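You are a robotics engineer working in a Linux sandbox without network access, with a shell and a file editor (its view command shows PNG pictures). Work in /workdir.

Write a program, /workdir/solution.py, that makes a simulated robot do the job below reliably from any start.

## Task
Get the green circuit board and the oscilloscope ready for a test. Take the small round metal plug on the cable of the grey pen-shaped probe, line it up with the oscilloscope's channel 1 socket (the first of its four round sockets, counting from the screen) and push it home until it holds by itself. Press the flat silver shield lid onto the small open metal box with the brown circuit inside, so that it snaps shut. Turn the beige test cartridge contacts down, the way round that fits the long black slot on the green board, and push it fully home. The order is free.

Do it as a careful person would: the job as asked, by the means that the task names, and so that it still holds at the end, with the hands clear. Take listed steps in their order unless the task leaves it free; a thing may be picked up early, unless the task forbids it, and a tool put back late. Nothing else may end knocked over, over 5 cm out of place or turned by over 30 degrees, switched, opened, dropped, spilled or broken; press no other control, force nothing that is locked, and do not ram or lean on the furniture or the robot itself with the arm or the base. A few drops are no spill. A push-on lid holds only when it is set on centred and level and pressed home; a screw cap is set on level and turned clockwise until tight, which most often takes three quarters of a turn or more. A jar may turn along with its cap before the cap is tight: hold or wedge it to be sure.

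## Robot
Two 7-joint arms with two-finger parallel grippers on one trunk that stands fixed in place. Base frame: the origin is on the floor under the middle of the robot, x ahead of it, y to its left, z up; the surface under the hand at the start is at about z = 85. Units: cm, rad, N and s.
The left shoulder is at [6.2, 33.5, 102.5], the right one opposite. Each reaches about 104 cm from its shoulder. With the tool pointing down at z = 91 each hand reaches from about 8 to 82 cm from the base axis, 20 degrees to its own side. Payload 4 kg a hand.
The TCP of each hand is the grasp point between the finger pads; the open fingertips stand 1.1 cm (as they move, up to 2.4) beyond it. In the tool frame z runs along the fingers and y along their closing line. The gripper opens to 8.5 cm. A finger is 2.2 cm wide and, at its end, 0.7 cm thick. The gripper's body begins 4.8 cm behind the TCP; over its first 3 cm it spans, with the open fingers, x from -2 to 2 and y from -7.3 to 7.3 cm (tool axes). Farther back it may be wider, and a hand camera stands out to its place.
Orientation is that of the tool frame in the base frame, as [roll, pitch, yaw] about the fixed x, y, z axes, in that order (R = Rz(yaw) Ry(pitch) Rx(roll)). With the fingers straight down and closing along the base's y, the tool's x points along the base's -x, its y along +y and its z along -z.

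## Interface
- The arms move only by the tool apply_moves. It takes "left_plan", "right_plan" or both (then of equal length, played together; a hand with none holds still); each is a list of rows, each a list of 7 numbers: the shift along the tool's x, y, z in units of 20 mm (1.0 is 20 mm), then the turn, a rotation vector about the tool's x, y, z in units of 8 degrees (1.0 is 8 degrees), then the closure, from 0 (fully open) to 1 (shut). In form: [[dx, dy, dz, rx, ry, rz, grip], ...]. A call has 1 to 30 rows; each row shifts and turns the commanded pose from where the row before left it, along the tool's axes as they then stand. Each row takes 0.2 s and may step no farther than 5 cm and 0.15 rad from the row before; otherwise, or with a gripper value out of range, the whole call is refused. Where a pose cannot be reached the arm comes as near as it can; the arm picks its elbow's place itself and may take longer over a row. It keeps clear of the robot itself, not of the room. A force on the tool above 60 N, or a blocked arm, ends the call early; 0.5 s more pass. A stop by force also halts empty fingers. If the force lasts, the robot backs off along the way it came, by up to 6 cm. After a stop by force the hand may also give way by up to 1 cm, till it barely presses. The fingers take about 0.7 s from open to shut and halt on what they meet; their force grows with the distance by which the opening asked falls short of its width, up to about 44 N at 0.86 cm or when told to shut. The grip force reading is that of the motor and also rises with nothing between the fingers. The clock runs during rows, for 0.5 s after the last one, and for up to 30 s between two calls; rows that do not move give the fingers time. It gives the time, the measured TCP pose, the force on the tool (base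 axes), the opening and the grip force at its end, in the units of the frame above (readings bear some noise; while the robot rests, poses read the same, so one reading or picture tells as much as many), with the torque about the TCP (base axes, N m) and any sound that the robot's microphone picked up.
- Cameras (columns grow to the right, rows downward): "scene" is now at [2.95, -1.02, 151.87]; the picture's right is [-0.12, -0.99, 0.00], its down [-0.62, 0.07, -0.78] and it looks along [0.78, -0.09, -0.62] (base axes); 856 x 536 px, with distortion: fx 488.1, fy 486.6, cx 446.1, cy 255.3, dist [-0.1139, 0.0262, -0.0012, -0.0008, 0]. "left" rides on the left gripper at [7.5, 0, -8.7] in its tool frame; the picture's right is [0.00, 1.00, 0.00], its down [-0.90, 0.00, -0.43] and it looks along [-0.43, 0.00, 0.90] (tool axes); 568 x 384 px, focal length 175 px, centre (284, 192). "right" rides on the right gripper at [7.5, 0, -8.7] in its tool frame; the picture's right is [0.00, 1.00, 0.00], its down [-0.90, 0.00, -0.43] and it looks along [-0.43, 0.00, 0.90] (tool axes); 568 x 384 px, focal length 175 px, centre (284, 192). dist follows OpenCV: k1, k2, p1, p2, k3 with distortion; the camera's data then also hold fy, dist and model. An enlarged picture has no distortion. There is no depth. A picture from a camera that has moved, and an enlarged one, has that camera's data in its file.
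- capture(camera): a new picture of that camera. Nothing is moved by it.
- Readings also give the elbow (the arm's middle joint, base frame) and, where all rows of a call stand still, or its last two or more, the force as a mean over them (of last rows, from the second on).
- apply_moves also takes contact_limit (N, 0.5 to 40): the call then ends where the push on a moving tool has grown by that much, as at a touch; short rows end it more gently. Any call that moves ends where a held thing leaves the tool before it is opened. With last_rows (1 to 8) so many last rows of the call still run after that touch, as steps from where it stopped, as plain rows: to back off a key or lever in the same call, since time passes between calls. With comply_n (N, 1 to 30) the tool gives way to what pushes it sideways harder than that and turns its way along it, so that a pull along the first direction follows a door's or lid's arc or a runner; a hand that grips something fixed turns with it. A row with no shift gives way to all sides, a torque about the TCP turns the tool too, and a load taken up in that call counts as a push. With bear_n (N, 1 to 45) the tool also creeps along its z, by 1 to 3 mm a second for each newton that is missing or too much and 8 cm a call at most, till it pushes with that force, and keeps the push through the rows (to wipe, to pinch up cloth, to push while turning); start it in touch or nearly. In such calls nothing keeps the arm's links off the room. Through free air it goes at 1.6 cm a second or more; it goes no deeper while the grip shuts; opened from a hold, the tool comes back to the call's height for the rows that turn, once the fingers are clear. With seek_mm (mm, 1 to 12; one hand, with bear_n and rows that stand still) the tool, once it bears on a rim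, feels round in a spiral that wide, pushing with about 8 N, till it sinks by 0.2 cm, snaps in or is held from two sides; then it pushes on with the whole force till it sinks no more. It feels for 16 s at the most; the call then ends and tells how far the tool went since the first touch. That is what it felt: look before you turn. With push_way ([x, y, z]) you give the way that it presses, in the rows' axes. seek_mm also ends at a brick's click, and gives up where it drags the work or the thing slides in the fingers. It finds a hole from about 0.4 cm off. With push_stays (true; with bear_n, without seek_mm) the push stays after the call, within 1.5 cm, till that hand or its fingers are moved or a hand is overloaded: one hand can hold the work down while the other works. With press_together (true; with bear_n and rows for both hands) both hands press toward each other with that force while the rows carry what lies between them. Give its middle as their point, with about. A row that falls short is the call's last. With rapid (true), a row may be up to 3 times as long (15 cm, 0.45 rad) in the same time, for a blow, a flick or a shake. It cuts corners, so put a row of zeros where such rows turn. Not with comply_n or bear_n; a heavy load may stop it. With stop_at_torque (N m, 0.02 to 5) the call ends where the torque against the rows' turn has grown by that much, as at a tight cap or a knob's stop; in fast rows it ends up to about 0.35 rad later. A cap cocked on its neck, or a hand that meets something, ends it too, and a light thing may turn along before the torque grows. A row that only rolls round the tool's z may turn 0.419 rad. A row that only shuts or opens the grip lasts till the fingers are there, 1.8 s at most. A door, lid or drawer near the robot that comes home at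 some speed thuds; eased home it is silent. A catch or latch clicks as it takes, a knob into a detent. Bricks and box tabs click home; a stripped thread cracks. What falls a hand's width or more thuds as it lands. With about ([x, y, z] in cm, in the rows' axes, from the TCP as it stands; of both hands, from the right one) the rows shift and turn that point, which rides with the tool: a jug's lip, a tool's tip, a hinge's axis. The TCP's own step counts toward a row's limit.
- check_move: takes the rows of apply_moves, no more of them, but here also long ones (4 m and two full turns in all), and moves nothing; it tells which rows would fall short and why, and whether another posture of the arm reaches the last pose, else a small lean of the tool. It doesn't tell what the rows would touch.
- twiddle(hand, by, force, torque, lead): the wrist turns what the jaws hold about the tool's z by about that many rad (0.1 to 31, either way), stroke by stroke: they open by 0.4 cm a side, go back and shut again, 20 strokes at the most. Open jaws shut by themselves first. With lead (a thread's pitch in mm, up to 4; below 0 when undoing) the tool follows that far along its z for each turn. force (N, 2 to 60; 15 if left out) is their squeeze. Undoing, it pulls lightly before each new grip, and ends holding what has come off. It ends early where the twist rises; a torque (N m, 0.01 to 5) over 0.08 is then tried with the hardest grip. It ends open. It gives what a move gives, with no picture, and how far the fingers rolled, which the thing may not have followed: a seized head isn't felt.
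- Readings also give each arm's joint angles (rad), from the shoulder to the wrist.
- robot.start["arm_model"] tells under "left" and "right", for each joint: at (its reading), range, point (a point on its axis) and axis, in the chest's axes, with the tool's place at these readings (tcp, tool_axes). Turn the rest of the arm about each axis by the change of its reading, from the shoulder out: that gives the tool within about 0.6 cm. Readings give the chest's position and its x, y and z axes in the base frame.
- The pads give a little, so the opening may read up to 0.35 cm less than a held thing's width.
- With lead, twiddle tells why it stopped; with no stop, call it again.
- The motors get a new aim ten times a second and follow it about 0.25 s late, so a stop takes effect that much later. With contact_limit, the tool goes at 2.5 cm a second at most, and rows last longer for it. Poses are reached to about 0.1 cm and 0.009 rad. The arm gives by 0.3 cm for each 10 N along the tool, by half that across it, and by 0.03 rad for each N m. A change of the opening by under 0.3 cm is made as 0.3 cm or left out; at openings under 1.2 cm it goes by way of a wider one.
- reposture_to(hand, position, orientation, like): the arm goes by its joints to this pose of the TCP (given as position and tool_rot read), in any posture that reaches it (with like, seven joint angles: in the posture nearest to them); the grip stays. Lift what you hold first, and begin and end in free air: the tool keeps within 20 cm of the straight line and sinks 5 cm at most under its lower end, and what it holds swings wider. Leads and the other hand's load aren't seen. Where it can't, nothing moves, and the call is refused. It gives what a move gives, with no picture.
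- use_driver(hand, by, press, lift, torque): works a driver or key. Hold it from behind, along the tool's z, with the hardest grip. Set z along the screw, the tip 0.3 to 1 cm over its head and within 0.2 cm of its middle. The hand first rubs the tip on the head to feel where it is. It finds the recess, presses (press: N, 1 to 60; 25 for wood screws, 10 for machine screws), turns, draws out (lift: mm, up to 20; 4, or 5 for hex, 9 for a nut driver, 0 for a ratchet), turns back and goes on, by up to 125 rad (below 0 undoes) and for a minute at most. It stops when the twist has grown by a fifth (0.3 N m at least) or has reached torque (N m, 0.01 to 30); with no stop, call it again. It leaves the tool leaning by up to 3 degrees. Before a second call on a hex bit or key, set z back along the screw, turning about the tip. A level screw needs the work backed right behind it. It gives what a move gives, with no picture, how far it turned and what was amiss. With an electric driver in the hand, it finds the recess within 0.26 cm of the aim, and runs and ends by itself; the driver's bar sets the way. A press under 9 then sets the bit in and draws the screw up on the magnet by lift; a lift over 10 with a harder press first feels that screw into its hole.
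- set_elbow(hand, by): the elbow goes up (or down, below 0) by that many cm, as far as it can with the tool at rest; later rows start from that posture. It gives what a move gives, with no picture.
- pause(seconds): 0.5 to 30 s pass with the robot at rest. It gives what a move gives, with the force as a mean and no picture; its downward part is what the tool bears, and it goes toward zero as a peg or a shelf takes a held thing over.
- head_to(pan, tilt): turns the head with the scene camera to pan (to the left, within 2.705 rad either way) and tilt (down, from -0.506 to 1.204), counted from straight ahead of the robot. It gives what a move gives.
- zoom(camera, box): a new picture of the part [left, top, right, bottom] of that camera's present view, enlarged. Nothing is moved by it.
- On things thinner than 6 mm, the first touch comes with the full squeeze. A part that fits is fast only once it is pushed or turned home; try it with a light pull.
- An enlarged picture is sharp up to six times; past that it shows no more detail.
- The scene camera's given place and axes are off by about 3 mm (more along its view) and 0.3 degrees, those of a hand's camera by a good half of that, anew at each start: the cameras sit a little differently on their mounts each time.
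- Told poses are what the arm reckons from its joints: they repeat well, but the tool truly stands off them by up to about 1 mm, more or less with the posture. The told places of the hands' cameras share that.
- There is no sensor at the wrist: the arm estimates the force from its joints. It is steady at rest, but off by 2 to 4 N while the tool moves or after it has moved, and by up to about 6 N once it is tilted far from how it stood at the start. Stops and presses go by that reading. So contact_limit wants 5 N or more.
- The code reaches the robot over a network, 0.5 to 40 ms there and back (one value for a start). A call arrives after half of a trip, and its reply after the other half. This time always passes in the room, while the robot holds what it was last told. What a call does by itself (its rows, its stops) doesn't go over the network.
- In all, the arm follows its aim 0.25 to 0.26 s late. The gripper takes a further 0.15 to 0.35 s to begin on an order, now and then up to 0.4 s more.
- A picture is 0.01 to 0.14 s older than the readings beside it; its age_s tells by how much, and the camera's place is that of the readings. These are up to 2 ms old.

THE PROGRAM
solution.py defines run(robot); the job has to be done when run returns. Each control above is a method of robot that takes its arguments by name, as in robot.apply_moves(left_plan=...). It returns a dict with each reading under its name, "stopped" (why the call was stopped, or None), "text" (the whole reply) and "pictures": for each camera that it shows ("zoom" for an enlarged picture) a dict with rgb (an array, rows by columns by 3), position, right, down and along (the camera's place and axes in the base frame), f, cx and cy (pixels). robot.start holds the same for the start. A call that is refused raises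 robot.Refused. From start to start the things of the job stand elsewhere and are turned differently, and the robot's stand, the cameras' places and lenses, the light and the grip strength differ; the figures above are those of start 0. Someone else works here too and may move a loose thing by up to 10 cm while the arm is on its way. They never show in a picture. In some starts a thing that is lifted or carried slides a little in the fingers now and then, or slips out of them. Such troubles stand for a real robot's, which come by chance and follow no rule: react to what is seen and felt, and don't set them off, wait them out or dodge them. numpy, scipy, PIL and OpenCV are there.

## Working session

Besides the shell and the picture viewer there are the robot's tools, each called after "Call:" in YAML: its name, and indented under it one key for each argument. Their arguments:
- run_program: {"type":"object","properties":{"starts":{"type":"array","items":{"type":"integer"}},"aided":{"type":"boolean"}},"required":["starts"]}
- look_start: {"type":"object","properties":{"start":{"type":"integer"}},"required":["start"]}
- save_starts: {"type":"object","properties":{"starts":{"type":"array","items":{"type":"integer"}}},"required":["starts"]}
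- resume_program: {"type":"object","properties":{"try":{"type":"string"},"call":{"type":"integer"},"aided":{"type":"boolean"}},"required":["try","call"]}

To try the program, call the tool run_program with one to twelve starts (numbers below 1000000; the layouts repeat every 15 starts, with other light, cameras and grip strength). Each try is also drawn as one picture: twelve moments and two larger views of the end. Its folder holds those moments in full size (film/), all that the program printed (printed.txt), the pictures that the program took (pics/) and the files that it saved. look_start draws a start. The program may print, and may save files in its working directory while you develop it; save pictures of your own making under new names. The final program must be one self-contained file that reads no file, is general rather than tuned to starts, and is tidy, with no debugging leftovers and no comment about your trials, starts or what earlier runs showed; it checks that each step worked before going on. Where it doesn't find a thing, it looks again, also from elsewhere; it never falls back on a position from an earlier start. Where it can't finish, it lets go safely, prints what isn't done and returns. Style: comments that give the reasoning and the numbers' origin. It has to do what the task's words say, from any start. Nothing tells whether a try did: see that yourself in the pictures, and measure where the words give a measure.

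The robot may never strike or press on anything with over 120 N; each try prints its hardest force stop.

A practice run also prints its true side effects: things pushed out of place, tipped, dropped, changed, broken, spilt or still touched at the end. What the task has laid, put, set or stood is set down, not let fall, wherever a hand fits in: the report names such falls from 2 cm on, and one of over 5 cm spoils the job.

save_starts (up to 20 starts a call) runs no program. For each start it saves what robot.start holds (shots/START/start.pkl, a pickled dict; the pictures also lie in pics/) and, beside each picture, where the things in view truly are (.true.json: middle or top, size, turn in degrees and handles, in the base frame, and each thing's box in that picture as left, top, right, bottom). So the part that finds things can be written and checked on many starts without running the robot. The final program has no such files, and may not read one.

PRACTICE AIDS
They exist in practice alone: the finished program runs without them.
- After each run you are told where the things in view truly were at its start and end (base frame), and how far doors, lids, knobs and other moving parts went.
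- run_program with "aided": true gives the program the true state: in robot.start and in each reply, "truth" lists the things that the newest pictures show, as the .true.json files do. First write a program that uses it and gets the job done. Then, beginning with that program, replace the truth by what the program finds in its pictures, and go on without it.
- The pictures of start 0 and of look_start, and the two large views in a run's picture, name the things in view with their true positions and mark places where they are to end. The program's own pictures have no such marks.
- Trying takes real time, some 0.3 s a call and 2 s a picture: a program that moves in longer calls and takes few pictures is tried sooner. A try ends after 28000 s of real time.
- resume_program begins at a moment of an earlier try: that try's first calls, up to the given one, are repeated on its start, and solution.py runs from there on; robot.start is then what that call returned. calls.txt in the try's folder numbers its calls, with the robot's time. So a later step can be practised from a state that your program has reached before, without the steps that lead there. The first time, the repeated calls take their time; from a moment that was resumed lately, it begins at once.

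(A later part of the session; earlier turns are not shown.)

Call:
run_program:
  starts: [117,118,119,120,121,122,123,124,125,126,127,128]

```text
start 117: the program ran to its end; ended at 219 s after 155 calls; force stops 0; side effects: none; picture: runs/037_start117/film.png
truly, at the start (base frame, cm): probe plug middle [71.3, -54.0, 85.7], turned -90.0 degrees; oscilloscope middle [96.6, 7.8, 94.3], turned -90.0 degrees; modulator box middle [56.5, 33.9, 86.4], turned -31.0 degrees; circuit board middle [66.7, 5.6, 86.3], turned -90.0 degrees; scrap tin middle [48.5, -14.0, 87.0], turned -90.0 degrees; board power switch middle [56.6, 13.3, 87.3], slid to 0.0 (shut 0.0, open 0.5)
truly, at the end (base frame, cm): probe plug middle [88.8, 5.9, 88.3], turned -90.0 degrees; oscilloscope middle [96.8, 7.9, 94.3], turned -89.0 degrees; modulator box middle [56.6, 34.0, 86.4], turned -31.0 degrees; circuit board middle [66.7, 5.6, 86.3], turned -90.0 degrees; frequency button middle [91.1, 22.0, 98.4], slid to -0.0 (shut 0.0, open 0.2); peak volts button middle [91.1, 22.0, 96.4], slid to -0.0 (shut 0.0, open 0.2); trace up button middle [91.1, 22.0, 94.4], slid to -0.0 (shut 0.0, open 0.2); test cartridge middle [60.2, 4.9, 89.9], turned -90.0 degrees; auto button middle [91.4, -2.3, 99.2], slid to -0.0 (shut 0.0, open 0.2); volts knob middle [90.7, 1.1, 94.0], turned to 0.0 degrees (shut 0.0, open 270.0); trace down button middle [91.1, 22.0, 92.4], slid to -0.0 (shut 0.0, open 0.2); run stop button middle [91.4, -5.7, 99.2], slid to -0.0 (shut 0.0, open 0.2); timebase knob middle [90.8, -2.7, 94.0], turned to 0.0 degrees (shut 0.0, open 270.0); oscilloscope power button middle [91.2, 20.6, 88.0], slid to -0.0 (shut 0.0, open 0.2); wire middle [72.0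, 19.6, 85.4]; wire middle [71.4, 19.8, 85.4]
truly, parts that move: board power switch slides from 0 (shut) to 5 (open) mm: 0 at the start, 0 to 0 on the way, 0 at the end; channel switch slides from 0 (shut) to 4 (open) mm: 0 at the start, 0 to 0 on the way, 0 at the end; output button slides from 0 (shut) to 2 (open) mm: -0 at the start, -0 to -0 on the way, -0 at the end; voltage dial turns from 0 (shut) to 270 (open) degrees: 0 at the start, 0 to 0 on the way, 0 at the end; extractor switch turns from 0 (shut) to 24 (open) degrees: -0 at the start, -0 to -0 on the way, -0 at the end; volts knob turns from 0 (shut) to 270 (open) degrees: 0 at the start, 0 to 0 on the way, 0 at the end; timebase knob turns from 0 (shut) to 270 (open) degrees: 0 at the start, 0 to 0 on the way, 0 at the end; reset button slides from 0 (shut) to 2 (open) mm: -0 at the start, -0 to -0 on the way, -0 at the end
All three steps are done.

start 118: the program ran to its end; ended at 236 s after 159 calls; force stops 0; side effects: none; picture: runs/037_start118/film.png
truly, at the start (base frame, cm): probe plug middle [71.3, -54.0, 85.7], turned -90.0 degrees; oscilloscope middle [96.7, 7.8, 94.3], turned -90.0 degrees; modulator box middle [59.2, 32.5, 86.4], turned -175.0 degrees; circuit board middle [71.4, 6.0, 86.3], turned 2.0 degrees; scrap tin middle [48.5, -14.0, 87.0], turned -90.0 degrees; power connector middle [51.0, 14.4, 86.2], turned -166.0 degrees; board power switch middle [63.9, -4.3, 87.3], slid to 0.0 (shut 0.0, open 0.5)
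truly, at the end (base frame, cm): probe plug middle [88.8, 5.9, 88.4], turned -90.0 degrees; oscilloscope middle [96.8, 7.8, 94.3], turned -89.0 degrees; modulator box middle [59.3, 32.6, 86.4], turned -175.0 degrees; circuit board middle [71.5, 6.0, 86.3], turned 2.0 degrees; frequency button middle [91.1, 22.0, 98.4], slid to -0.0 (shut 0.0, open 0.2); test cartridge middle [72.5, -0.5, 89.9], turned 1.0 degrees; peak volts button middle [91.1, 22.0, 96.4], slid to -0.0 (shut 0.0, open 0.2); trace up button middle [91.1, 22.0, 94.4], slid to -0.0 (shut 0.0, open 0.2); auto button middle [91.3, -2.3, 99.2], slid to -0.0 (shut 0.0, open 0.2); volts knob middle [90.7, 1.1, 94.0], turned to 0.0 degrees (shut 0.0, open 270.0); trace down button middle [91.1, 22.0, 92.4], slid to -0.0 (shut 0.0, open 0.2); run stop button middle [91.4, -5.7, 99.2], slid to -0.0 (shut 0.0, open 0.2); board power switch middle [64.1, -4.3, 87.3], slid to -0.0 (shut 0.0, open 0.5); timebase knob middle [90.8, -2.7, 94.0], turned to 0.0 degrees (shut 0.0, open 270.0); oscilloscope power button middle [91.2, 20.6, 88.0], slid to -0.0 (shut 0.0, open 0.2); trigger level knob middle [90.8, -6.2, 94.0], turned to 135.0 degrees (shut 0.0, open 270.0)
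truly, parts that move: board power switch slides from 0 (shut) to 5 (open) mm: 0 at the start, 0 to 0 on the way, -0 at the end; channel switch slides from 0 (shut) to 4 (open) mm: 0 at the start, 0 to 0 on the way, 0 at the end; output button slides from 0 (shut) to 2 (open) mm: -0 at the start, -0 to -0 on the way, -0 at the end; extractor switch turns from 0 (shut) to 24 (open) degrees: -0 at the start, -0 to -0 on the way, -0 at the end; oscilloscope power button slides from 0 (shut) to 2 (open) mm: -0 at the start, -0 to -0 on the way, -0 at the end; voltage dial turns from 0 (shut) to 270 (open) degrees: 0 at the start, 0 to 0 on the way, 0 at the end; volts knob turns from 0 (shut) to 270 (open) degrees: 0 at the start, 0 to 0 on the way, 0 at the end; timebase knob turns from 0 (shut) to 270 (open) degrees: 0 at the start, 0 to 0 on the way, 0 at the end
All three steps are done.

start 119: the program ran to its end; ended at 236 s after 161 calls; force stops 0; side effects: none; picture: runs/037_start119/film.png
truly, at the start (base frame, cm): probe plug middle [71.3, -54.0, 85.7], turned -90.0 degrees; oscilloscope middle [96.7, 7.8, 94.3], turned -90.0 degrees; modulator box middle [60.0, 27.6, 86.4], turned -25.0 degrees; circuit board middle [69.1, 4.2, 86.3], turned -86.0 degrees; scrap tin middle [48.5, -14.0, 87.0], turned -90.0 degrees
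truly, at the end (base frame, cm): probe plug middle [88.7, 5.8, 88.4], turned -91.0 degrees; oscilloscope middle [96.8, 7.8, 94.3], turned -89.0 degrees; modulator box middle [60.0, 27.6, 86.4], turned -25.0 degrees; circuit board middle [69.2, 4.2, 86.3], turned -86.0 degrees; frequency button middle [91.1, 22.0, 98.4], slid to -0.0 (shut 0.0, open 0.2); peak volts button middle [91.1, 22.0, 96.4], slid to -0.0 (shut 0.0, open 0.2); test cartridge middle [62.7, 3.0, 89.9], turned -87.0 degrees; trace up button middle [91.1, 22.0, 94.4], slid to -0.0 (shut 0.0, open 0.2); auto button middle [91.3, -2.3, 99.2], slid to -0.0 (shut 0.0, open 0.2); volts knob middle [90.7, 1.1, 94.0], turned to 0.0 degrees (shut 0.0, open 270.0); trace down button middle [91.1, 22.0, 92.4], slid to -0.0 (shut 0.0, open 0.2); run stop button middle [91.3, -5.7, 99.2], slid to -0.0 (shut 0.0, open 0.2); timebase knob middle [90.7, -2.7, 94.0], turned to 0.0 degrees (shut 0.0, open 270.0); board power switch middle [58.6, 11.3, 87.3], slid to 0.0 (shut 0.0, open 0.5); wire middle [73.5, 18.5, 85.4]; oscilloscope power button middle [91.1, 20.6, 88.0], slid to -0.0 (shut 0.0, open 0.2)
truly, parts that move: channel switch slides from 0 (shut) to 4 (open) mm: 0 at the start, 0 to 0 on the way, 0 at the end; board power switch slides from 0 (shut) to 5 (open) mm: 0 at the start, 0 to 0 on the way, 0 at the end; output button slides from 0 (shut) to 2 (open) mm: -0 at the start, -0 to -0 on the way, -0 at the end; voltage dial turns from 0 (shut) to 270 (open) degrees: 0 at the start, 0 to 0 on the way, 0 at the end; extractor switch turns from 0 (shut) to 24 (open) degrees: -0 at the start, -0 to -0 on the way, -0 at the end; timebase knob turns from 0 (shut) to 270 (open) degrees: 0 at the start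, 0 to 0 on the way, 0 at the end; trigger level knob turns from 0 (shut) to 270 (open) degrees: 135 at the start, 135 to 135 on the way, 135 at the end; reset button slides from 0 (shut) to 2 (open) mm: -0 at the start, -0 to -0 on the way, -0 at the end
All three steps are done.

start 120: the program ran to its end; ended at 218 s after 153 calls; force stops 0; side effects: none; picture: runs/037_start120/film.png
truly, at the start (base frame, cm): probe plug middle [71.3, -54.0, 85.7], turned -90.0 degrees; oscilloscope middle [96.7, 7.8, 94.3], turned -90.0 degrees; modulator box middle [64.5, 37.0, 86.4], turned -173.0 degrees; circuit board middle [57.8, 4.2, 86.3], turned -84.0 degrees; scrap tin middle [48.5, -14.0, 87.0], turned -90.0 degrees; board power switch middle [47.0, 10.9, 87.3], slid to 0.0 (shut 0.0, open 0.5)
truly, at the end (base frame, cm): probe plug middle [88.7, 5.8, 88.3], turned -91.0 degrees; oscilloscope middle [96.9, 7.9, 94.3], turned -89.0 degrees; modulator box middle [64.5, 37.0, 86.4], turned -172.0 degrees; circuit board middle [57.8, 4.2, 86.3], turned -84.0 degrees; frequency button middle [91.1, 22.0, 98.4], slid to -0.0 (shut 0.0, open 0.2); peak volts button middle [91.1, 22.0, 96.4], slid to -0.0 (shut 0.0, open 0.2); trace up button middle [91.1, 22.0, 94.4], slid to -0.0 (shut 0.0, open 0.2); auto button middle [91.4, -2.3, 99.2], slid to -0.0 (shut 0.0, open 0.2); volts knob middle [90.8, 1.1, 94.0], turned to 0.0 degrees (shut 0.0, open 270.0); trace down button middle [91.1, 22.0, 92.4], slid to -0.0 (shut 0.0, open 0.2); run stop button middle [91.5, -5.7, 99.2], slid to -0.0 (shut 0.0, open 0.2); timebase knob middle [90.9, -2.7, 94.0], turned to 0.0 degrees (shut 0.0, open 270.0); oscilloscope power button middle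 [91.1, 20.6, 88.0], slid to -0.0 (shut 0.0, open 0.2); test cartridge middle [51.4, 2.8, 89.9], turned -84.0 degrees; trigger level knob middle [90.9, -6.2, 94.0], turned to 135.0 degrees (shut 0.0, open 270.0); spent carbon filter middle [95.3, 34.2, 102.4], turned -90.0 degrees
truly, parts that move: board power switch slides from 0 (shut) to 5 (open) mm: 0 at the start, 0 to 0 on the way, 0 at the end; channel switch slides from 0 (shut) to 4 (open) mm: -0 at the start, -0 to -0 on the way, 0 at the end; output button slides from 0 (shut) to 2 (open) mm: -0 at the start, -0 to -0 on the way, -0 at the end; voltage dial turns from 0 (shut) to 270 (open) degrees: 0 at the start, 0 to 0 on the way, 0 at the end; extractor switch turns from 0 (shut) to 24 (open) degrees: -0 at the start, -0 to -0 on the way, -0 at the end; power supply switch turns from 0 (shut) to 24 (open) degrees: -0 at the start, -0 to -0 on the way, -0 at the end; reset button slides from 0 (shut) to 2 (open) mm: -0 at the start, -0 to -0 on the way, -0 at the end; volts knob turns from 0 (shut) to 270 (open) degrees: 0 at the start, 0 to 0 on the way, 0 at the end
All three steps are done.

start 121: the program ran to its end; ended at 268 s after 177 calls; force stops 0; side effects: none; picture: runs/037_start121/film.png
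truly, at the start (base frame, cm): probe plug middle [71.3, -54.0, 85.7], turned -90.0 degrees; oscilloscope middle [96.7, 7.8, 94.3], turned -90.0 degrees; modulator box middle [52.3, 31.7, 86.4], turned 60.0 degrees; circuit board middle [66.7, 5.6, 86.3], turned -90.0 degrees; scrap tin middle [48.5, -14.0, 87.0], turned -90.0 degrees; reset button middle [56.5, -1.7, 86.7], slid to -0.0 (shut 0.0, open 0.2)
truly, at the end (base frame, cm): probe plug middle [89.2, 5.8, 88.3], turned -90.0 degrees; oscilloscope middle [97.2, 7.9, 94.3], turned -88.0 degrees; modulator box middle [52.4, 31.7, 86.4], turned 60.0 degrees; circuit board middle [66.7, 5.6, 86.3], turned -90.0 degrees; frequency button middle [91.0, 21.9, 98.4], slid to -0.0 (shut 0.0, open 0.2); peak volts button middle [91.0, 21.9, 96.4], slid to -0.0 (shut 0.0, open 0.2); trace up button middle [91.0, 21.9, 94.4], slid to -0.0 (shut 0.0, open 0.2); test cartridge middle [60.2, 4.8, 89.9], turned -90.0 degrees; auto button middle [92.0, -2.4, 99.2], slid to -0.0 (shut 0.0, open 0.2); trace down button middle [91.0, 21.9, 92.4], slid to -0.0 (shut 0.0, open 0.2); volts knob middle [91.3, 1.0, 94.0], turned to 0.0 degrees (shut 0.0, open 270.0); run stop button middle [92.2, -5.8, 99.2], slid to -0.0 (shut 0.0, open 0.2); timebase knob middle [91.5, -2.8, 94.0], turned to 0.0 degrees (shut 0.0, open 270.0); oscilloscope power button middle [91.1, 20.5, 88.0], slid to -0.0 (shut 0.0, open 0.2); wire middle [72.0, 19.5, 85.4]; wire middle [71.4, 19.7, 85.4]
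truly, parts that move: reset button slides from 0 (shut) to 2 (open) mm: -0 at the start, -0 to -0 on the way, -0 at the end; board power switch slides from 0 (shut) to 5 (open) mm: 0 at the start, 0 to 0 on the way, 0 at the end; channel switch slides from 0 (shut) to 4 (open) mm: 0 at the start, 0 to 0 on the way, 0 at the end; frequency button slides from 0 (shut) to 2 (open) mm: -0 at the start, -0 to -0 on the way, -0 at the end; output button slides from 0 (shut) to 2 (open) mm: -0 at the start, -0 to -0 on the way, -0 at the end; trace down button slides from 0 (shut) to 2 (open) mm: -0 at the start, -0 to -0 on the way, -0 at the end; voltage dial turns from 0 (shut) to 270 (open) degrees: 0 at the start, 0 to 0 on the way, 0 at the end; extractor switch turns from 0 (shut) to 24 (open) degrees: -0 at the start, -0 to -0 on the way, -0 at the end
Trouble: stopped in row 9 (left hand): the held thing left the tool; the commanded pose is now the measured one.
All three steps are done.

start 122: the program ran to its end; ended at 243 s after 159 calls; force stops 0; side effects: none; picture: runs/037_start122/film.png
truly, at the start (base frame, cm): probe plug middle [71.3, -59.0, 85.7], turned -90.0 degrees; oscilloscope middle [96.7, 2.8, 94.3], turned -90.0 degrees; modulator box middle [63.5, 29.4, 86.4], turned -178.0 degrees; circuit board middle [66.7, 0.6, 86.3], turned -90.0 degrees; scrap tin middle [48.5, -19.0, 87.0], turned -90.0 degrees
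truly, at the end (base frame, cm): probe plug middle [88.9, 0.8, 88.4], turned -89.0 degrees; oscilloscope middle [96.9, 2.9, 94.3], turned -89.0 degrees; modulator box middle [63.6, 29.4, 86.4], turned -178.0 degrees; circuit board middle [66.7, 0.6, 86.3], turned -90.0 degrees; frequency button middle [91.1, 17.0, 98.4], slid to -0.0 (shut 0.0, open 0.2); peak volts button middle [91.1, 17.0, 96.4], slid to -0.0 (shut 0.0, open 0.2); trace up button middle [91.1, 17.0, 94.4], slid to -0.0 (shut 0.0, open 0.2); auto button middle [91.5, -7.3, 99.2], slid to -0.0 (shut 0.0, open 0.2); test cartridge middle [60.2, -0.1, 89.9], turned -90.0 degrees; volts knob middle [90.9, -3.9, 94.0], turned to -0.0 degrees (shut 0.0, open 270.0); trace down button middle [91.1, 17.0, 92.4], slid to -0.0 (shut 0.0, open 0.2); run stop button middle [91.6, -10.7, 99.2], slid to -0.0 (shut 0.0, open 0.2); timebase knob middle [91.0, -7.7, 94.0], turned to -0.0 degrees (shut 0.0, open 270.0); trigger level knob middle [91.0, -11.2, 94.0], turned to 135.0 degrees (shut 0.0, open 270.0); oscilloscope power button middle [91.2, 15.7, 88.0], slid to -0.0 (shut 0.0, open 0.2); wire middle [72.0, 14.6, 85.4]
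truly, parts that move: channel switch slides from 0 (shut) to 4 (open) mm: 0 at the start, 0 to 0 on the way, 0 at the end; board power switch slides from 0 (shut) to 5 (open) mm: 0 at the start, 0 to 0 on the way, 0 at the end; voltage dial turns from 0 (shut) to 270 (open) degrees: 0 at the start, 0 to 0 on the way, 0 at the end; extractor switch turns from 0 (shut) to 24 (open) degrees: -0 at the start, -0 to -0 on the way, -0 at the end; output button slides from 0 (shut) to 2 (open) mm: -0 at the start, -0 to -0 on the way, -0 at the end; power supply switch turns from 0 (shut) to 24 (open) degrees: -0 at the start, -0 to -0 on the way, -0 at the end; volts knob turns from 0 (shut) to 270 (open) degrees: 0 at the start, 0 to 0 on the way, -0 at the end; timebase knob turns from 0 (shut) to 270 (open) degrees: 0 at the start, 0 to 0 on the way, -0 at the end
All three steps are done.

start 123: the program ran to its end; ended at 237 s after 161 calls; force stops 0; side effects: none; picture: runs/037_start123/film.png
truly, at the start (base frame, cm): probe plug middle [71.3, -54.0, 85.7], turned -90.0 degrees; oscilloscope middle [96.7, 7.8, 94.3], turned -90.0 degrees; modulator box middle [48.9, 9.5, 86.4], turned 100.0 degrees; circuit board middle [66.7, 5.6, 86.3], turned -90.0 degrees; scrap tin middle [48.5, -14.0, 87.0], turned -90.0 degrees; reset button middle [56.5, -1.7, 86.7], slid to -0.0 (shut 0.0, open 0.2); board power switch middle [56.6, 13.3, 87.3], slid to 0.0 (shut 0.0, open 0.5); pulled capacitor middle [54.6, 16.8, 85.5], turned 105.0 degrees; pulled capacitor middle [56.0, 19.9, 85.5], turned -56.0 degrees; pulled capacitor middle [57.1, 17.3, 85.5], turned 129.0 degrees
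truly, at the end (base frame, cm): probe plug middle [88.8, 5.8, 88.3], turned -90.0 degrees; oscilloscope middle [96.9, 7.8, 94.3], turned -89.0 degrees; modulator box middle [48.9, 9.5, 86.4], turned 100.0 degrees; circuit board middle [66.8, 5.6, 86.3], turned -90.0 degrees; frequency button middle [91.1, 22.0, 98.4], slid to -0.0 (shut 0.0, open 0.2); peak volts button middle [91.1, 22.0, 96.4], slid to -0.0 (shut 0.0, open 0.2); trace up button middle [91.1, 22.0, 94.4], slid to -0.0 (shut 0.0, open 0.2); test cartridge middle [60.2, 4.9, 89.9], turned -90.0 degrees; auto button middle [91.4, -2.3, 99.2], slid to -0.0 (shut 0.0, open 0.2); trace down button middle [91.1, 22.0, 92.4], slid to -0.0 (shut 0.0, open 0.2); volts knob middle [90.8, 1.1, 94.0], turned to 0.0 degrees (shut 0.0, open 270.0); run stop button middle [91.5, -5.7, 99.2], slid to -0.0 (shut 0.0, open 0.2); timebase knob middle [90.9, -2.7, 94.0], turned to 0.0 degrees (shut 0.0, open 270.0); oscilloscope power button middle [91.2, 20.6, 88.0], slid to -0.0 (shut 0.0, open 0.2); wire middle [72.0, 19.6, 85.4]; wire middle [71.4, 19.8, 85.4]
truly, parts that move: reset button slides from 0 (shut) to 2 (open) mm: -0 at the start, -0 to -0 on the way, -0 at the end; board power switch slides from 0 (shut) to 5 (open) mm: 0 at the start, 0 to 0 on the way, 0 at the end; channel switch slides from 0 (shut) to 4 (open) mm: 0 at the start, 0 to 0 on the way, 0 at the end; output button slides from 0 (shut) to 2 (open) mm: -0 at the start, -0 to -0 on the way, -0 at the end; oscilloscope power button slides from 0 (shut) to 2 (open) mm: -0 at the start, -0 to -0 on the way, -0 at the end; voltage dial turns from 0 (shut) to 270 (open) degrees: 0 at the start, 0 to 0 on the way, 0 at the end; extractor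 switch turns from 0 (shut) to 24 (open) degrees: -0 at the start, -0 to -0 on the way, -0 at the end; volts knob turns from 0 (shut) to 270 (open) degrees: 0 at the start, 0 to 0 on the way, 0 at the end
All three steps are done.

start 124: the program ran to its end; ended at 337 s after 214 calls; force stops 0; side effects: none; picture: runs/037_start124/film.png
truly, at the start (base frame, cm): probe plug middle [71.3, -54.0, 85.7], turned -90.0 degrees; oscilloscope middle [96.7, 7.8, 94.3], turned -90.0 degrees; modulator box middle [47.4, 6.1, 86.4], turned 178.0 degrees; circuit board middle [75.7, 7.9, 86.3], turned 6.0 degrees; scrap tin middle [48.5, -14.0, 87.0], turned -90.0 degrees; power connector middle [54.7, 14.6, 86.2], turned -161.0 degrees
truly, at the end (base frame, cm): probe plug middle [88.8, 5.8, 88.2], turned -90.0 degrees; oscilloscope middle [96.9, 7.9, 94.3], turned -89.0 degrees; modulator box middle [47.4, 6.1, 86.4], turned 178.0 degrees; circuit board middle [75.1, 5.7, 86.3], turned 6.0 degrees; frequency button middle [91.1, 22.0, 98.4], slid to -0.0 (shut 0.0, open 0.2); peak volts button middle [91.1, 22.0, 96.4], slid to -0.0 (shut 0.0, open 0.2); test cartridge middle [76.6, -0.9, 89.9], turned 6.0 degrees; trace up button middle [91.1, 22.0, 94.4], slid to -0.0 (shut 0.0, open 0.2); auto button middle [91.5, -2.3, 99.2], slid to -0.0 (shut 0.0, open 0.2); trace down button middle [91.1, 22.0, 92.4], slid to -0.0 (shut 0.0, open 0.2); volts knob middle [90.9, 1.1, 94.0], turned to 0.0 degrees (shut 0.0, open 270.0); run stop button middle [91.6, -5.7, 99.2], slid to -0.0 (shut 0.0, open 0.2); timebase knob middle [91.0, -2.7, 94.0], turned to 0.0 degrees (shut 0.0, open 270.0); wire middle [60.8, 10.1, 85.5]; oscilloscope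 power button middle [91.1, 20.6, 88.0], slid to -0.0 (shut 0.0, open 0.2); wire middle [60.9, 10.7, 85.4]
truly, parts that move: channel switch slides from 0 (shut) to 4 (open) mm: -0 at the start, -0 to -0 on the way, -0 at the end; output button slides from 0 (shut) to 2 (open) mm: -0 at the start, -0 to -0 on the way, -0 at the end; extractor switch turns from 0 (shut) to 24 (open) degrees: -0 at the start, -0 to -0 on the way, -0 at the end; voltage dial turns from 0 (shut) to 270 (open) degrees: 0 at the start, 0 to 0 on the way, 0 at the end; volts knob turns from 0 (shut) to 270 (open) degrees: 0 at the start, 0 to 0 on the way, 0 at the end; timebase knob turns from 0 (shut) to 270 (open) degrees: 0 at the start, 0 to 0 on the way, 0 at the end; auto button slides from 0 (shut) to 2 (open) mm: -0 at the start, -0 to -0 on the way, -0 at the end; trigger level knob turns from 0 (shut) to 270 (open) degrees: 135 at the start, 135 to 135 on the way, 135 at the end
Trouble: stopped in row 19 (left hand): the held thing left the tool; the commanded pose is now the measured one.
Trouble: the left hand missed the lid.
All three steps are done.

start 125: the program ran to its end; ended at 224 s after 155 calls; force stops 0; side effects: none; picture: runs/037_start125/film.png
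truly, at the start (base frame, cm): probe plug middle [71.3, -59.0, 85.7], turned -90.0 degrees; oscilloscope middle [96.7, 2.8, 94.3], turned -90.0 degrees; modulator box middle [64.0, 28.6, 86.4], turned 46.0 degrees; circuit board middle [66.7, 0.6, 86.3], turned -90.0 degrees; scrap tin middle [48.5, -19.0, 87.0], turned -90.0 degrees; board power switch middle [56.6, 8.3, 87.3], slid to 0.0 (shut 0.0, open 0.5)
truly, at the end (base frame, cm): probe plug middle [88.7, 0.9, 88.3], turned -91.0 degrees; oscilloscope middle [96.8, 2.8, 94.3], turned -89.0 degrees; modulator box middle [64.0, 28.6, 86.4], turned 46.0 degrees; circuit board middle [66.7, 0.6, 86.3], turned -90.0 degrees; frequency button middle [91.1, 17.0, 98.4], slid to -0.0 (shut 0.0, open 0.2); peak volts button middle [91.1, 17.0, 96.4], slid to -0.0 (shut 0.0, open 0.2); trace up button middle [91.1, 17.0, 94.4], slid to -0.0 (shut 0.0, open 0.2); auto button middle [91.4, -7.3, 99.2], slid to -0.0 (shut 0.0, open 0.2); test cartridge middle [60.2, -0.2, 89.9], turned -90.0 degrees; trace down button middle [91.1, 17.0, 92.4], slid to -0.0 (shut 0.0, open 0.2); volts knob middle [90.8, -3.9, 94.0], turned to 0.0 degrees (shut 0.0, open 270.0); run stop button middle [91.4, -10.7, 99.2], slid to -0.0 (shut 0.0, open 0.2); timebase knob middle [90.8, -7.7, 94.0], turned to 0.0 degrees (shut 0.0, open 270.0); oscilloscope power button middle [91.1, 15.6, 88.0], slid to -0.0 (shut 0.0, open 0.2); wire middle [72.0, 14.5, 85.4]; wire middle [71.4, 14.7, 85.4]
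truly, parts that move: board power switch slides from 0 (shut) to 5 (open) mm: 0 at the start, 0 to 0 on the way, 0 at the end; channel switch slides from 0 (shut) to 4 (open) mm: 0 at the start, 0 to 0 on the way, 0 at the end; output button slides from 0 (shut) to 2 (open) mm: -0 at the start, -0 to -0 on the way, -0 at the end; voltage dial turns from 0 (shut) to 270 (open) degrees: 0 at the start, 0 to 0 on the way, 0 at the end; extractor switch turns from 0 (shut) to 24 (open) degrees: -0 at the start, -0 to -0 on the way, -0 at the end; reset button slides from 0 (shut) to 2 (open) mm: -0 at the start, -0 to -0 on the way, -0 at the end; auto button slides from 0 (shut) to 2 (open) mm: -0 at the start, -0 to -0 on the way, -0 at the end; volts knob turns from 0 (shut) to 270 (open) degrees: 0 at the start, 0 to 0 on the way, 0 at the end
All three steps are done.

start 126: the program ran to its end; ended at 234 s after 156 calls; force stops 0; side effects: none; picture: runs/037_start126/film.png
truly, at the start (base frame, cm): probe plug middle [71.3, -54.0, 85.7], turned -90.0 degrees; oscilloscope middle [96.7, 7.8, 94.3], turned -90.0 degrees; modulator box middle [63.5, 26.3, 86.4], turned 177.0 degrees; circuit board middle [66.7, 5.6, 86.3], turned -90.0 degrees; scrap tin middle [48.5, -14.0, 87.0], turned -90.0 degrees; reset button middle [56.5, -1.7, 86.7], slid to -0.0 (shut 0.0, open 0.2); board power switch middle [56.6, 13.3, 87.3], slid to 0.0 (shut 0.0, open 0.5)
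truly, at the end (base frame, cm): probe plug middle [88.8, 5.9, 88.3], turned -91.0 degrees; oscilloscope middle [96.8, 7.9, 94.3], turned -89.0 degrees; modulator box middle [63.5, 26.3, 86.4], turned 177.0 degrees; circuit board middle [66.7, 5.6, 86.3], turned -90.0 degrees; frequency button middle [91.1, 22.0, 98.4], slid to -0.0 (shut 0.0, open 0.2); peak volts button middle [91.1, 22.0, 96.4], slid to -0.0 (shut 0.0, open 0.2); trace up button middle [91.1, 22.0, 94.4], slid to -0.0 (shut 0.0, open 0.2); test cartridge middle [60.2, 4.8, 89.9], turned -90.0 degrees; auto button middle [91.4, -2.3, 99.2], slid to -0.0 (shut 0.0, open 0.2); trace down button middle [91.1, 22.0, 92.4], slid to -0.0 (shut 0.0, open 0.2); volts knob middle [90.8, 1.1, 94.0], turned to 0.0 degrees (shut 0.0, open 270.0); run stop button middle [91.4, -5.7, 99.2], slid to -0.0 (shut 0.0, open 0.2); timebase knob middle [90.8, -2.7, 94.0], turned to 0.0 degrees (shut 0.0, open 270.0); oscilloscope power button middle [91.2, 20.6, 88.0], slid to -0.0 (shut 0.0, open 0.2); wire middle [72.0, 19.5, 85.4]; wire middle [71.4, 19.7, 85.4]
truly, parts that move: reset button slides from 0 (shut) to 2 (open) mm: -0 at the start, -0 to -0 on the way, -0 at the end; board power switch slides from 0 (shut) to 5 (open) mm: 0 at the start, 0 to 0 on the way, 0 at the end; channel switch slides from 0 (shut) to 4 (open) mm: 0 at the start, 0 to 0 on the way, 0 at the end; output button slides from 0 (shut) to 2 (open) mm: -0 at the start, -0 to -0 on the way, -0 at the end; oscilloscope power button slides from 0 (shut) to 2 (open) mm: -0 at the start, -0 to -0 on the way, -0 at the end; voltage dial turns from 0 (shut) to 270 (open) degrees: 0 at the start, 0 to 0 on the way, 0 at the end; extractor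 switch turns from 0 (shut) to 24 (open) degrees: -0 at the start, -0 to -0 on the way, -0 at the end; volts knob turns from 0 (shut) to 270 (open) degrees: 0 at the start, 0 to 0 on the way, 0 at the end
All three steps are done.

start 127: the program ran to its end; ended at 253 s after 178 calls; force stops 0; side effects: none; picture: runs/037_start127/film.png
truly, at the start (base frame, cm): probe plug middle [71.3, -54.0, 85.7], turned -90.0 degrees; oscilloscope middle [96.7, 7.8, 94.3], turned -90.0 degrees; modulator box middle [51.4, 37.1, 86.4], turned -51.0 degrees; circuit board middle [66.7, 5.6, 86.3], turned -90.0 degrees; scrap tin middle [48.5, -14.0, 87.0], turned -90.0 degrees
truly, at the end (base frame, cm): probe plug middle [88.7, 5.9, 88.3], turned -90.0 degrees; oscilloscope middle [96.8, 7.8, 94.3], turned -89.0 degrees; modulator box middle [51.5, 37.0, 86.4], turned -51.0 degrees; circuit board middle [66.7, 5.6, 86.3], turned -90.0 degrees; frequency button middle [91.1, 22.0, 98.4], slid to -0.0 (shut 0.0, open 0.2); peak volts button middle [91.1, 22.0, 96.4], slid to -0.0 (shut 0.0, open 0.2); trace up button middle [91.1, 22.0, 94.4], slid to -0.0 (shut 0.0, open 0.2); test cartridge middle [60.2, 4.8, 89.9], turned -90.0 degrees; auto button middle [91.4, -2.3, 99.2], slid to -0.0 (shut 0.0, open 0.2); volts knob middle [90.7, 1.1, 94.0], turned to 0.0 degrees (shut 0.0, open 270.0); trace down button middle [91.1, 22.0, 92.4], slid to -0.0 (shut 0.0, open 0.2); run stop button middle [91.4, -5.7, 99.2], slid to -0.0 (shut 0.0, open 0.2); timebase knob middle [90.8, -2.7, 94.0], turned to 0.0 degrees (shut 0.0, open 270.0); oscilloscope power button middle [91.2, 20.6, 88.0], slid to -0.0 (shut 0.0, open 0.2); wire middle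 [72.0, 19.5, 85.4]; wire middle [71.3, 19.7, 85.4]
truly, parts that move: channel switch slides from 0 (shut) to 4 (open) mm: 0 at the start, 0 to 0 on the way, 0 at the end; output button slides from 0 (shut) to 2 (open) mm: -0 at the start, -0 to -0 on the way, -0 at the end; voltage dial turns from 0 (shut) to 270 (open) degrees: 0 at the start, 0 to 0 on the way, 0 at the end; extractor switch turns from 0 (shut) to 24 (open) degrees: -0 at the start, -0 to -0 on the way, -0 at the end; volts knob turns from 0 (shut) to 270 (open) degrees: 0 at the start, 0 to 0 on the way, 0 at the end; reset button slides from 0 (shut) to 2 (open) mm: -0 at the start, -0 to -0 on the way, -0 at the end; board power switch slides from 0 (shut) to 5 (open) mm: 0 at the start, 0 to 0 on the way, 0 at the end; auto button slides from 0 (shut) to 2 (open) mm: -0 at the start, -0 to -0 on the way, -0 at the end
Trouble: stopped in row 6 (left hand): the held thing left the tool; the commanded pose is now the measured one.
All three steps are done.

start 128: the program ran to its end; ended at 221 s after 156 calls; force stops 0; side effects: none; picture: runs/037_start128/film.png
truly, at the start (base frame, cm): probe plug middle [71.3, -64.0, 85.7], turned -90.0 degrees; oscilloscope middle [96.6, -2.2, 94.3], turned -90.0 degrees; modulator box middle [47.7, 23.2, 86.4], turned 67.0 degrees; circuit board middle [66.7, -4.4, 86.3], turned -90.0 degrees; scrap tin middle [48.5, -24.0, 87.0], turned -90.0 degrees; reset button middle [56.5, -11.7, 86.7], slid to -0.0 (shut 0.0, open 0.2); board power switch middle [56.6, 3.3, 87.3], slid to 0.0 (shut 0.0, open 0.5)
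truly, at the end (base frame, cm): probe plug middle [88.8, -4.2, 88.3], turned -90.0 degrees; oscilloscope middle [96.9, -2.1, 94.3], turned -89.0 degrees; modulator box middle [47.9, 23.2, 86.4], turned 67.0 degrees; circuit board middle [66.7, -4.4, 86.3], turned -90.0 degrees; frequency button middle [91.0, 12.0, 98.4], slid to -0.0 (shut 0.0, open 0.2); peak volts button middle [91.0, 12.0, 96.4], slid to -0.0 (shut 0.0, open 0.2); trace up button middle [91.0, 12.0, 94.4], slid to -0.0 (shut 0.0, open 0.2); auto button middle [91.5, -12.3, 99.2], slid to -0.0 (shut 0.0, open 0.2); test cartridge middle [60.2, -5.2, 89.9], turned -91.0 degrees; trace down button middle [91.0, 12.0, 92.4], slid to -0.0 (shut 0.0, open 0.2); volts knob middle [90.9, -8.9, 94.0], turned to 0.0 degrees (shut 0.0, open 270.0); run stop button middle [91.6, -15.7, 99.2], slid to -0.0 (shut 0.0, open 0.2); timebase knob middle [91.0, -12.7, 94.0], turned to 0.0 degrees (shut 0.0, open 270.0); oscilloscope power button middle [91.1, 10.6, 88.0], slid to -0.0 (shut 0.0, open 0.2); trigger level knob middle [91.0, -16.2, 94.0], turned to 135.0 degrees (shut 0.0, open 270.0); wire middle [72.0, 9.5, 85.4]
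truly, parts that move: reset button slides from 0 (shut) to 2 (open) mm: -0 at the start, -0 to -0 on the way, -0 at the end; board power switch slides from 0 (shut) to 5 (open) mm: 0 at the start, 0 to 0 on the way, 0 at the end; channel switch slides from 0 (shut) to 4 (open) mm: 0 at the start, 0 to 0 on the way, 0 at the end; output button slides from 0 (shut) to 2 (open) mm: -0 at the start, -0 to -0 on the way, -0 at the end; frequency button slides from 0 (shut) to 2 (open) mm: -0 at the start, -0 to -0 on the way, -0 at the end; oscilloscope power button slides from 0 (shut) to 2 (open) mm: -0 at the start, -0 to -0 on the way, -0 at the end; voltage dial turns from 0 (shut) to 270 (open) degrees: 0 at the start, 0 to 0 on the way, 0 at the end; power supply switch turns from 0 (shut) to 24 (open) degrees: -0 at the start, -0 to -0 on the way, -0 at the end
All three steps are done.
```

```bash
cd /workdir && cmp solution.py dev/final_v10.py && echo same && python3 dev/ends.py 037 && ls -la view/m.png
```

```text
same
-rw-r--r-- 1 agent agent 3039043 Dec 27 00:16 view/m.png
```

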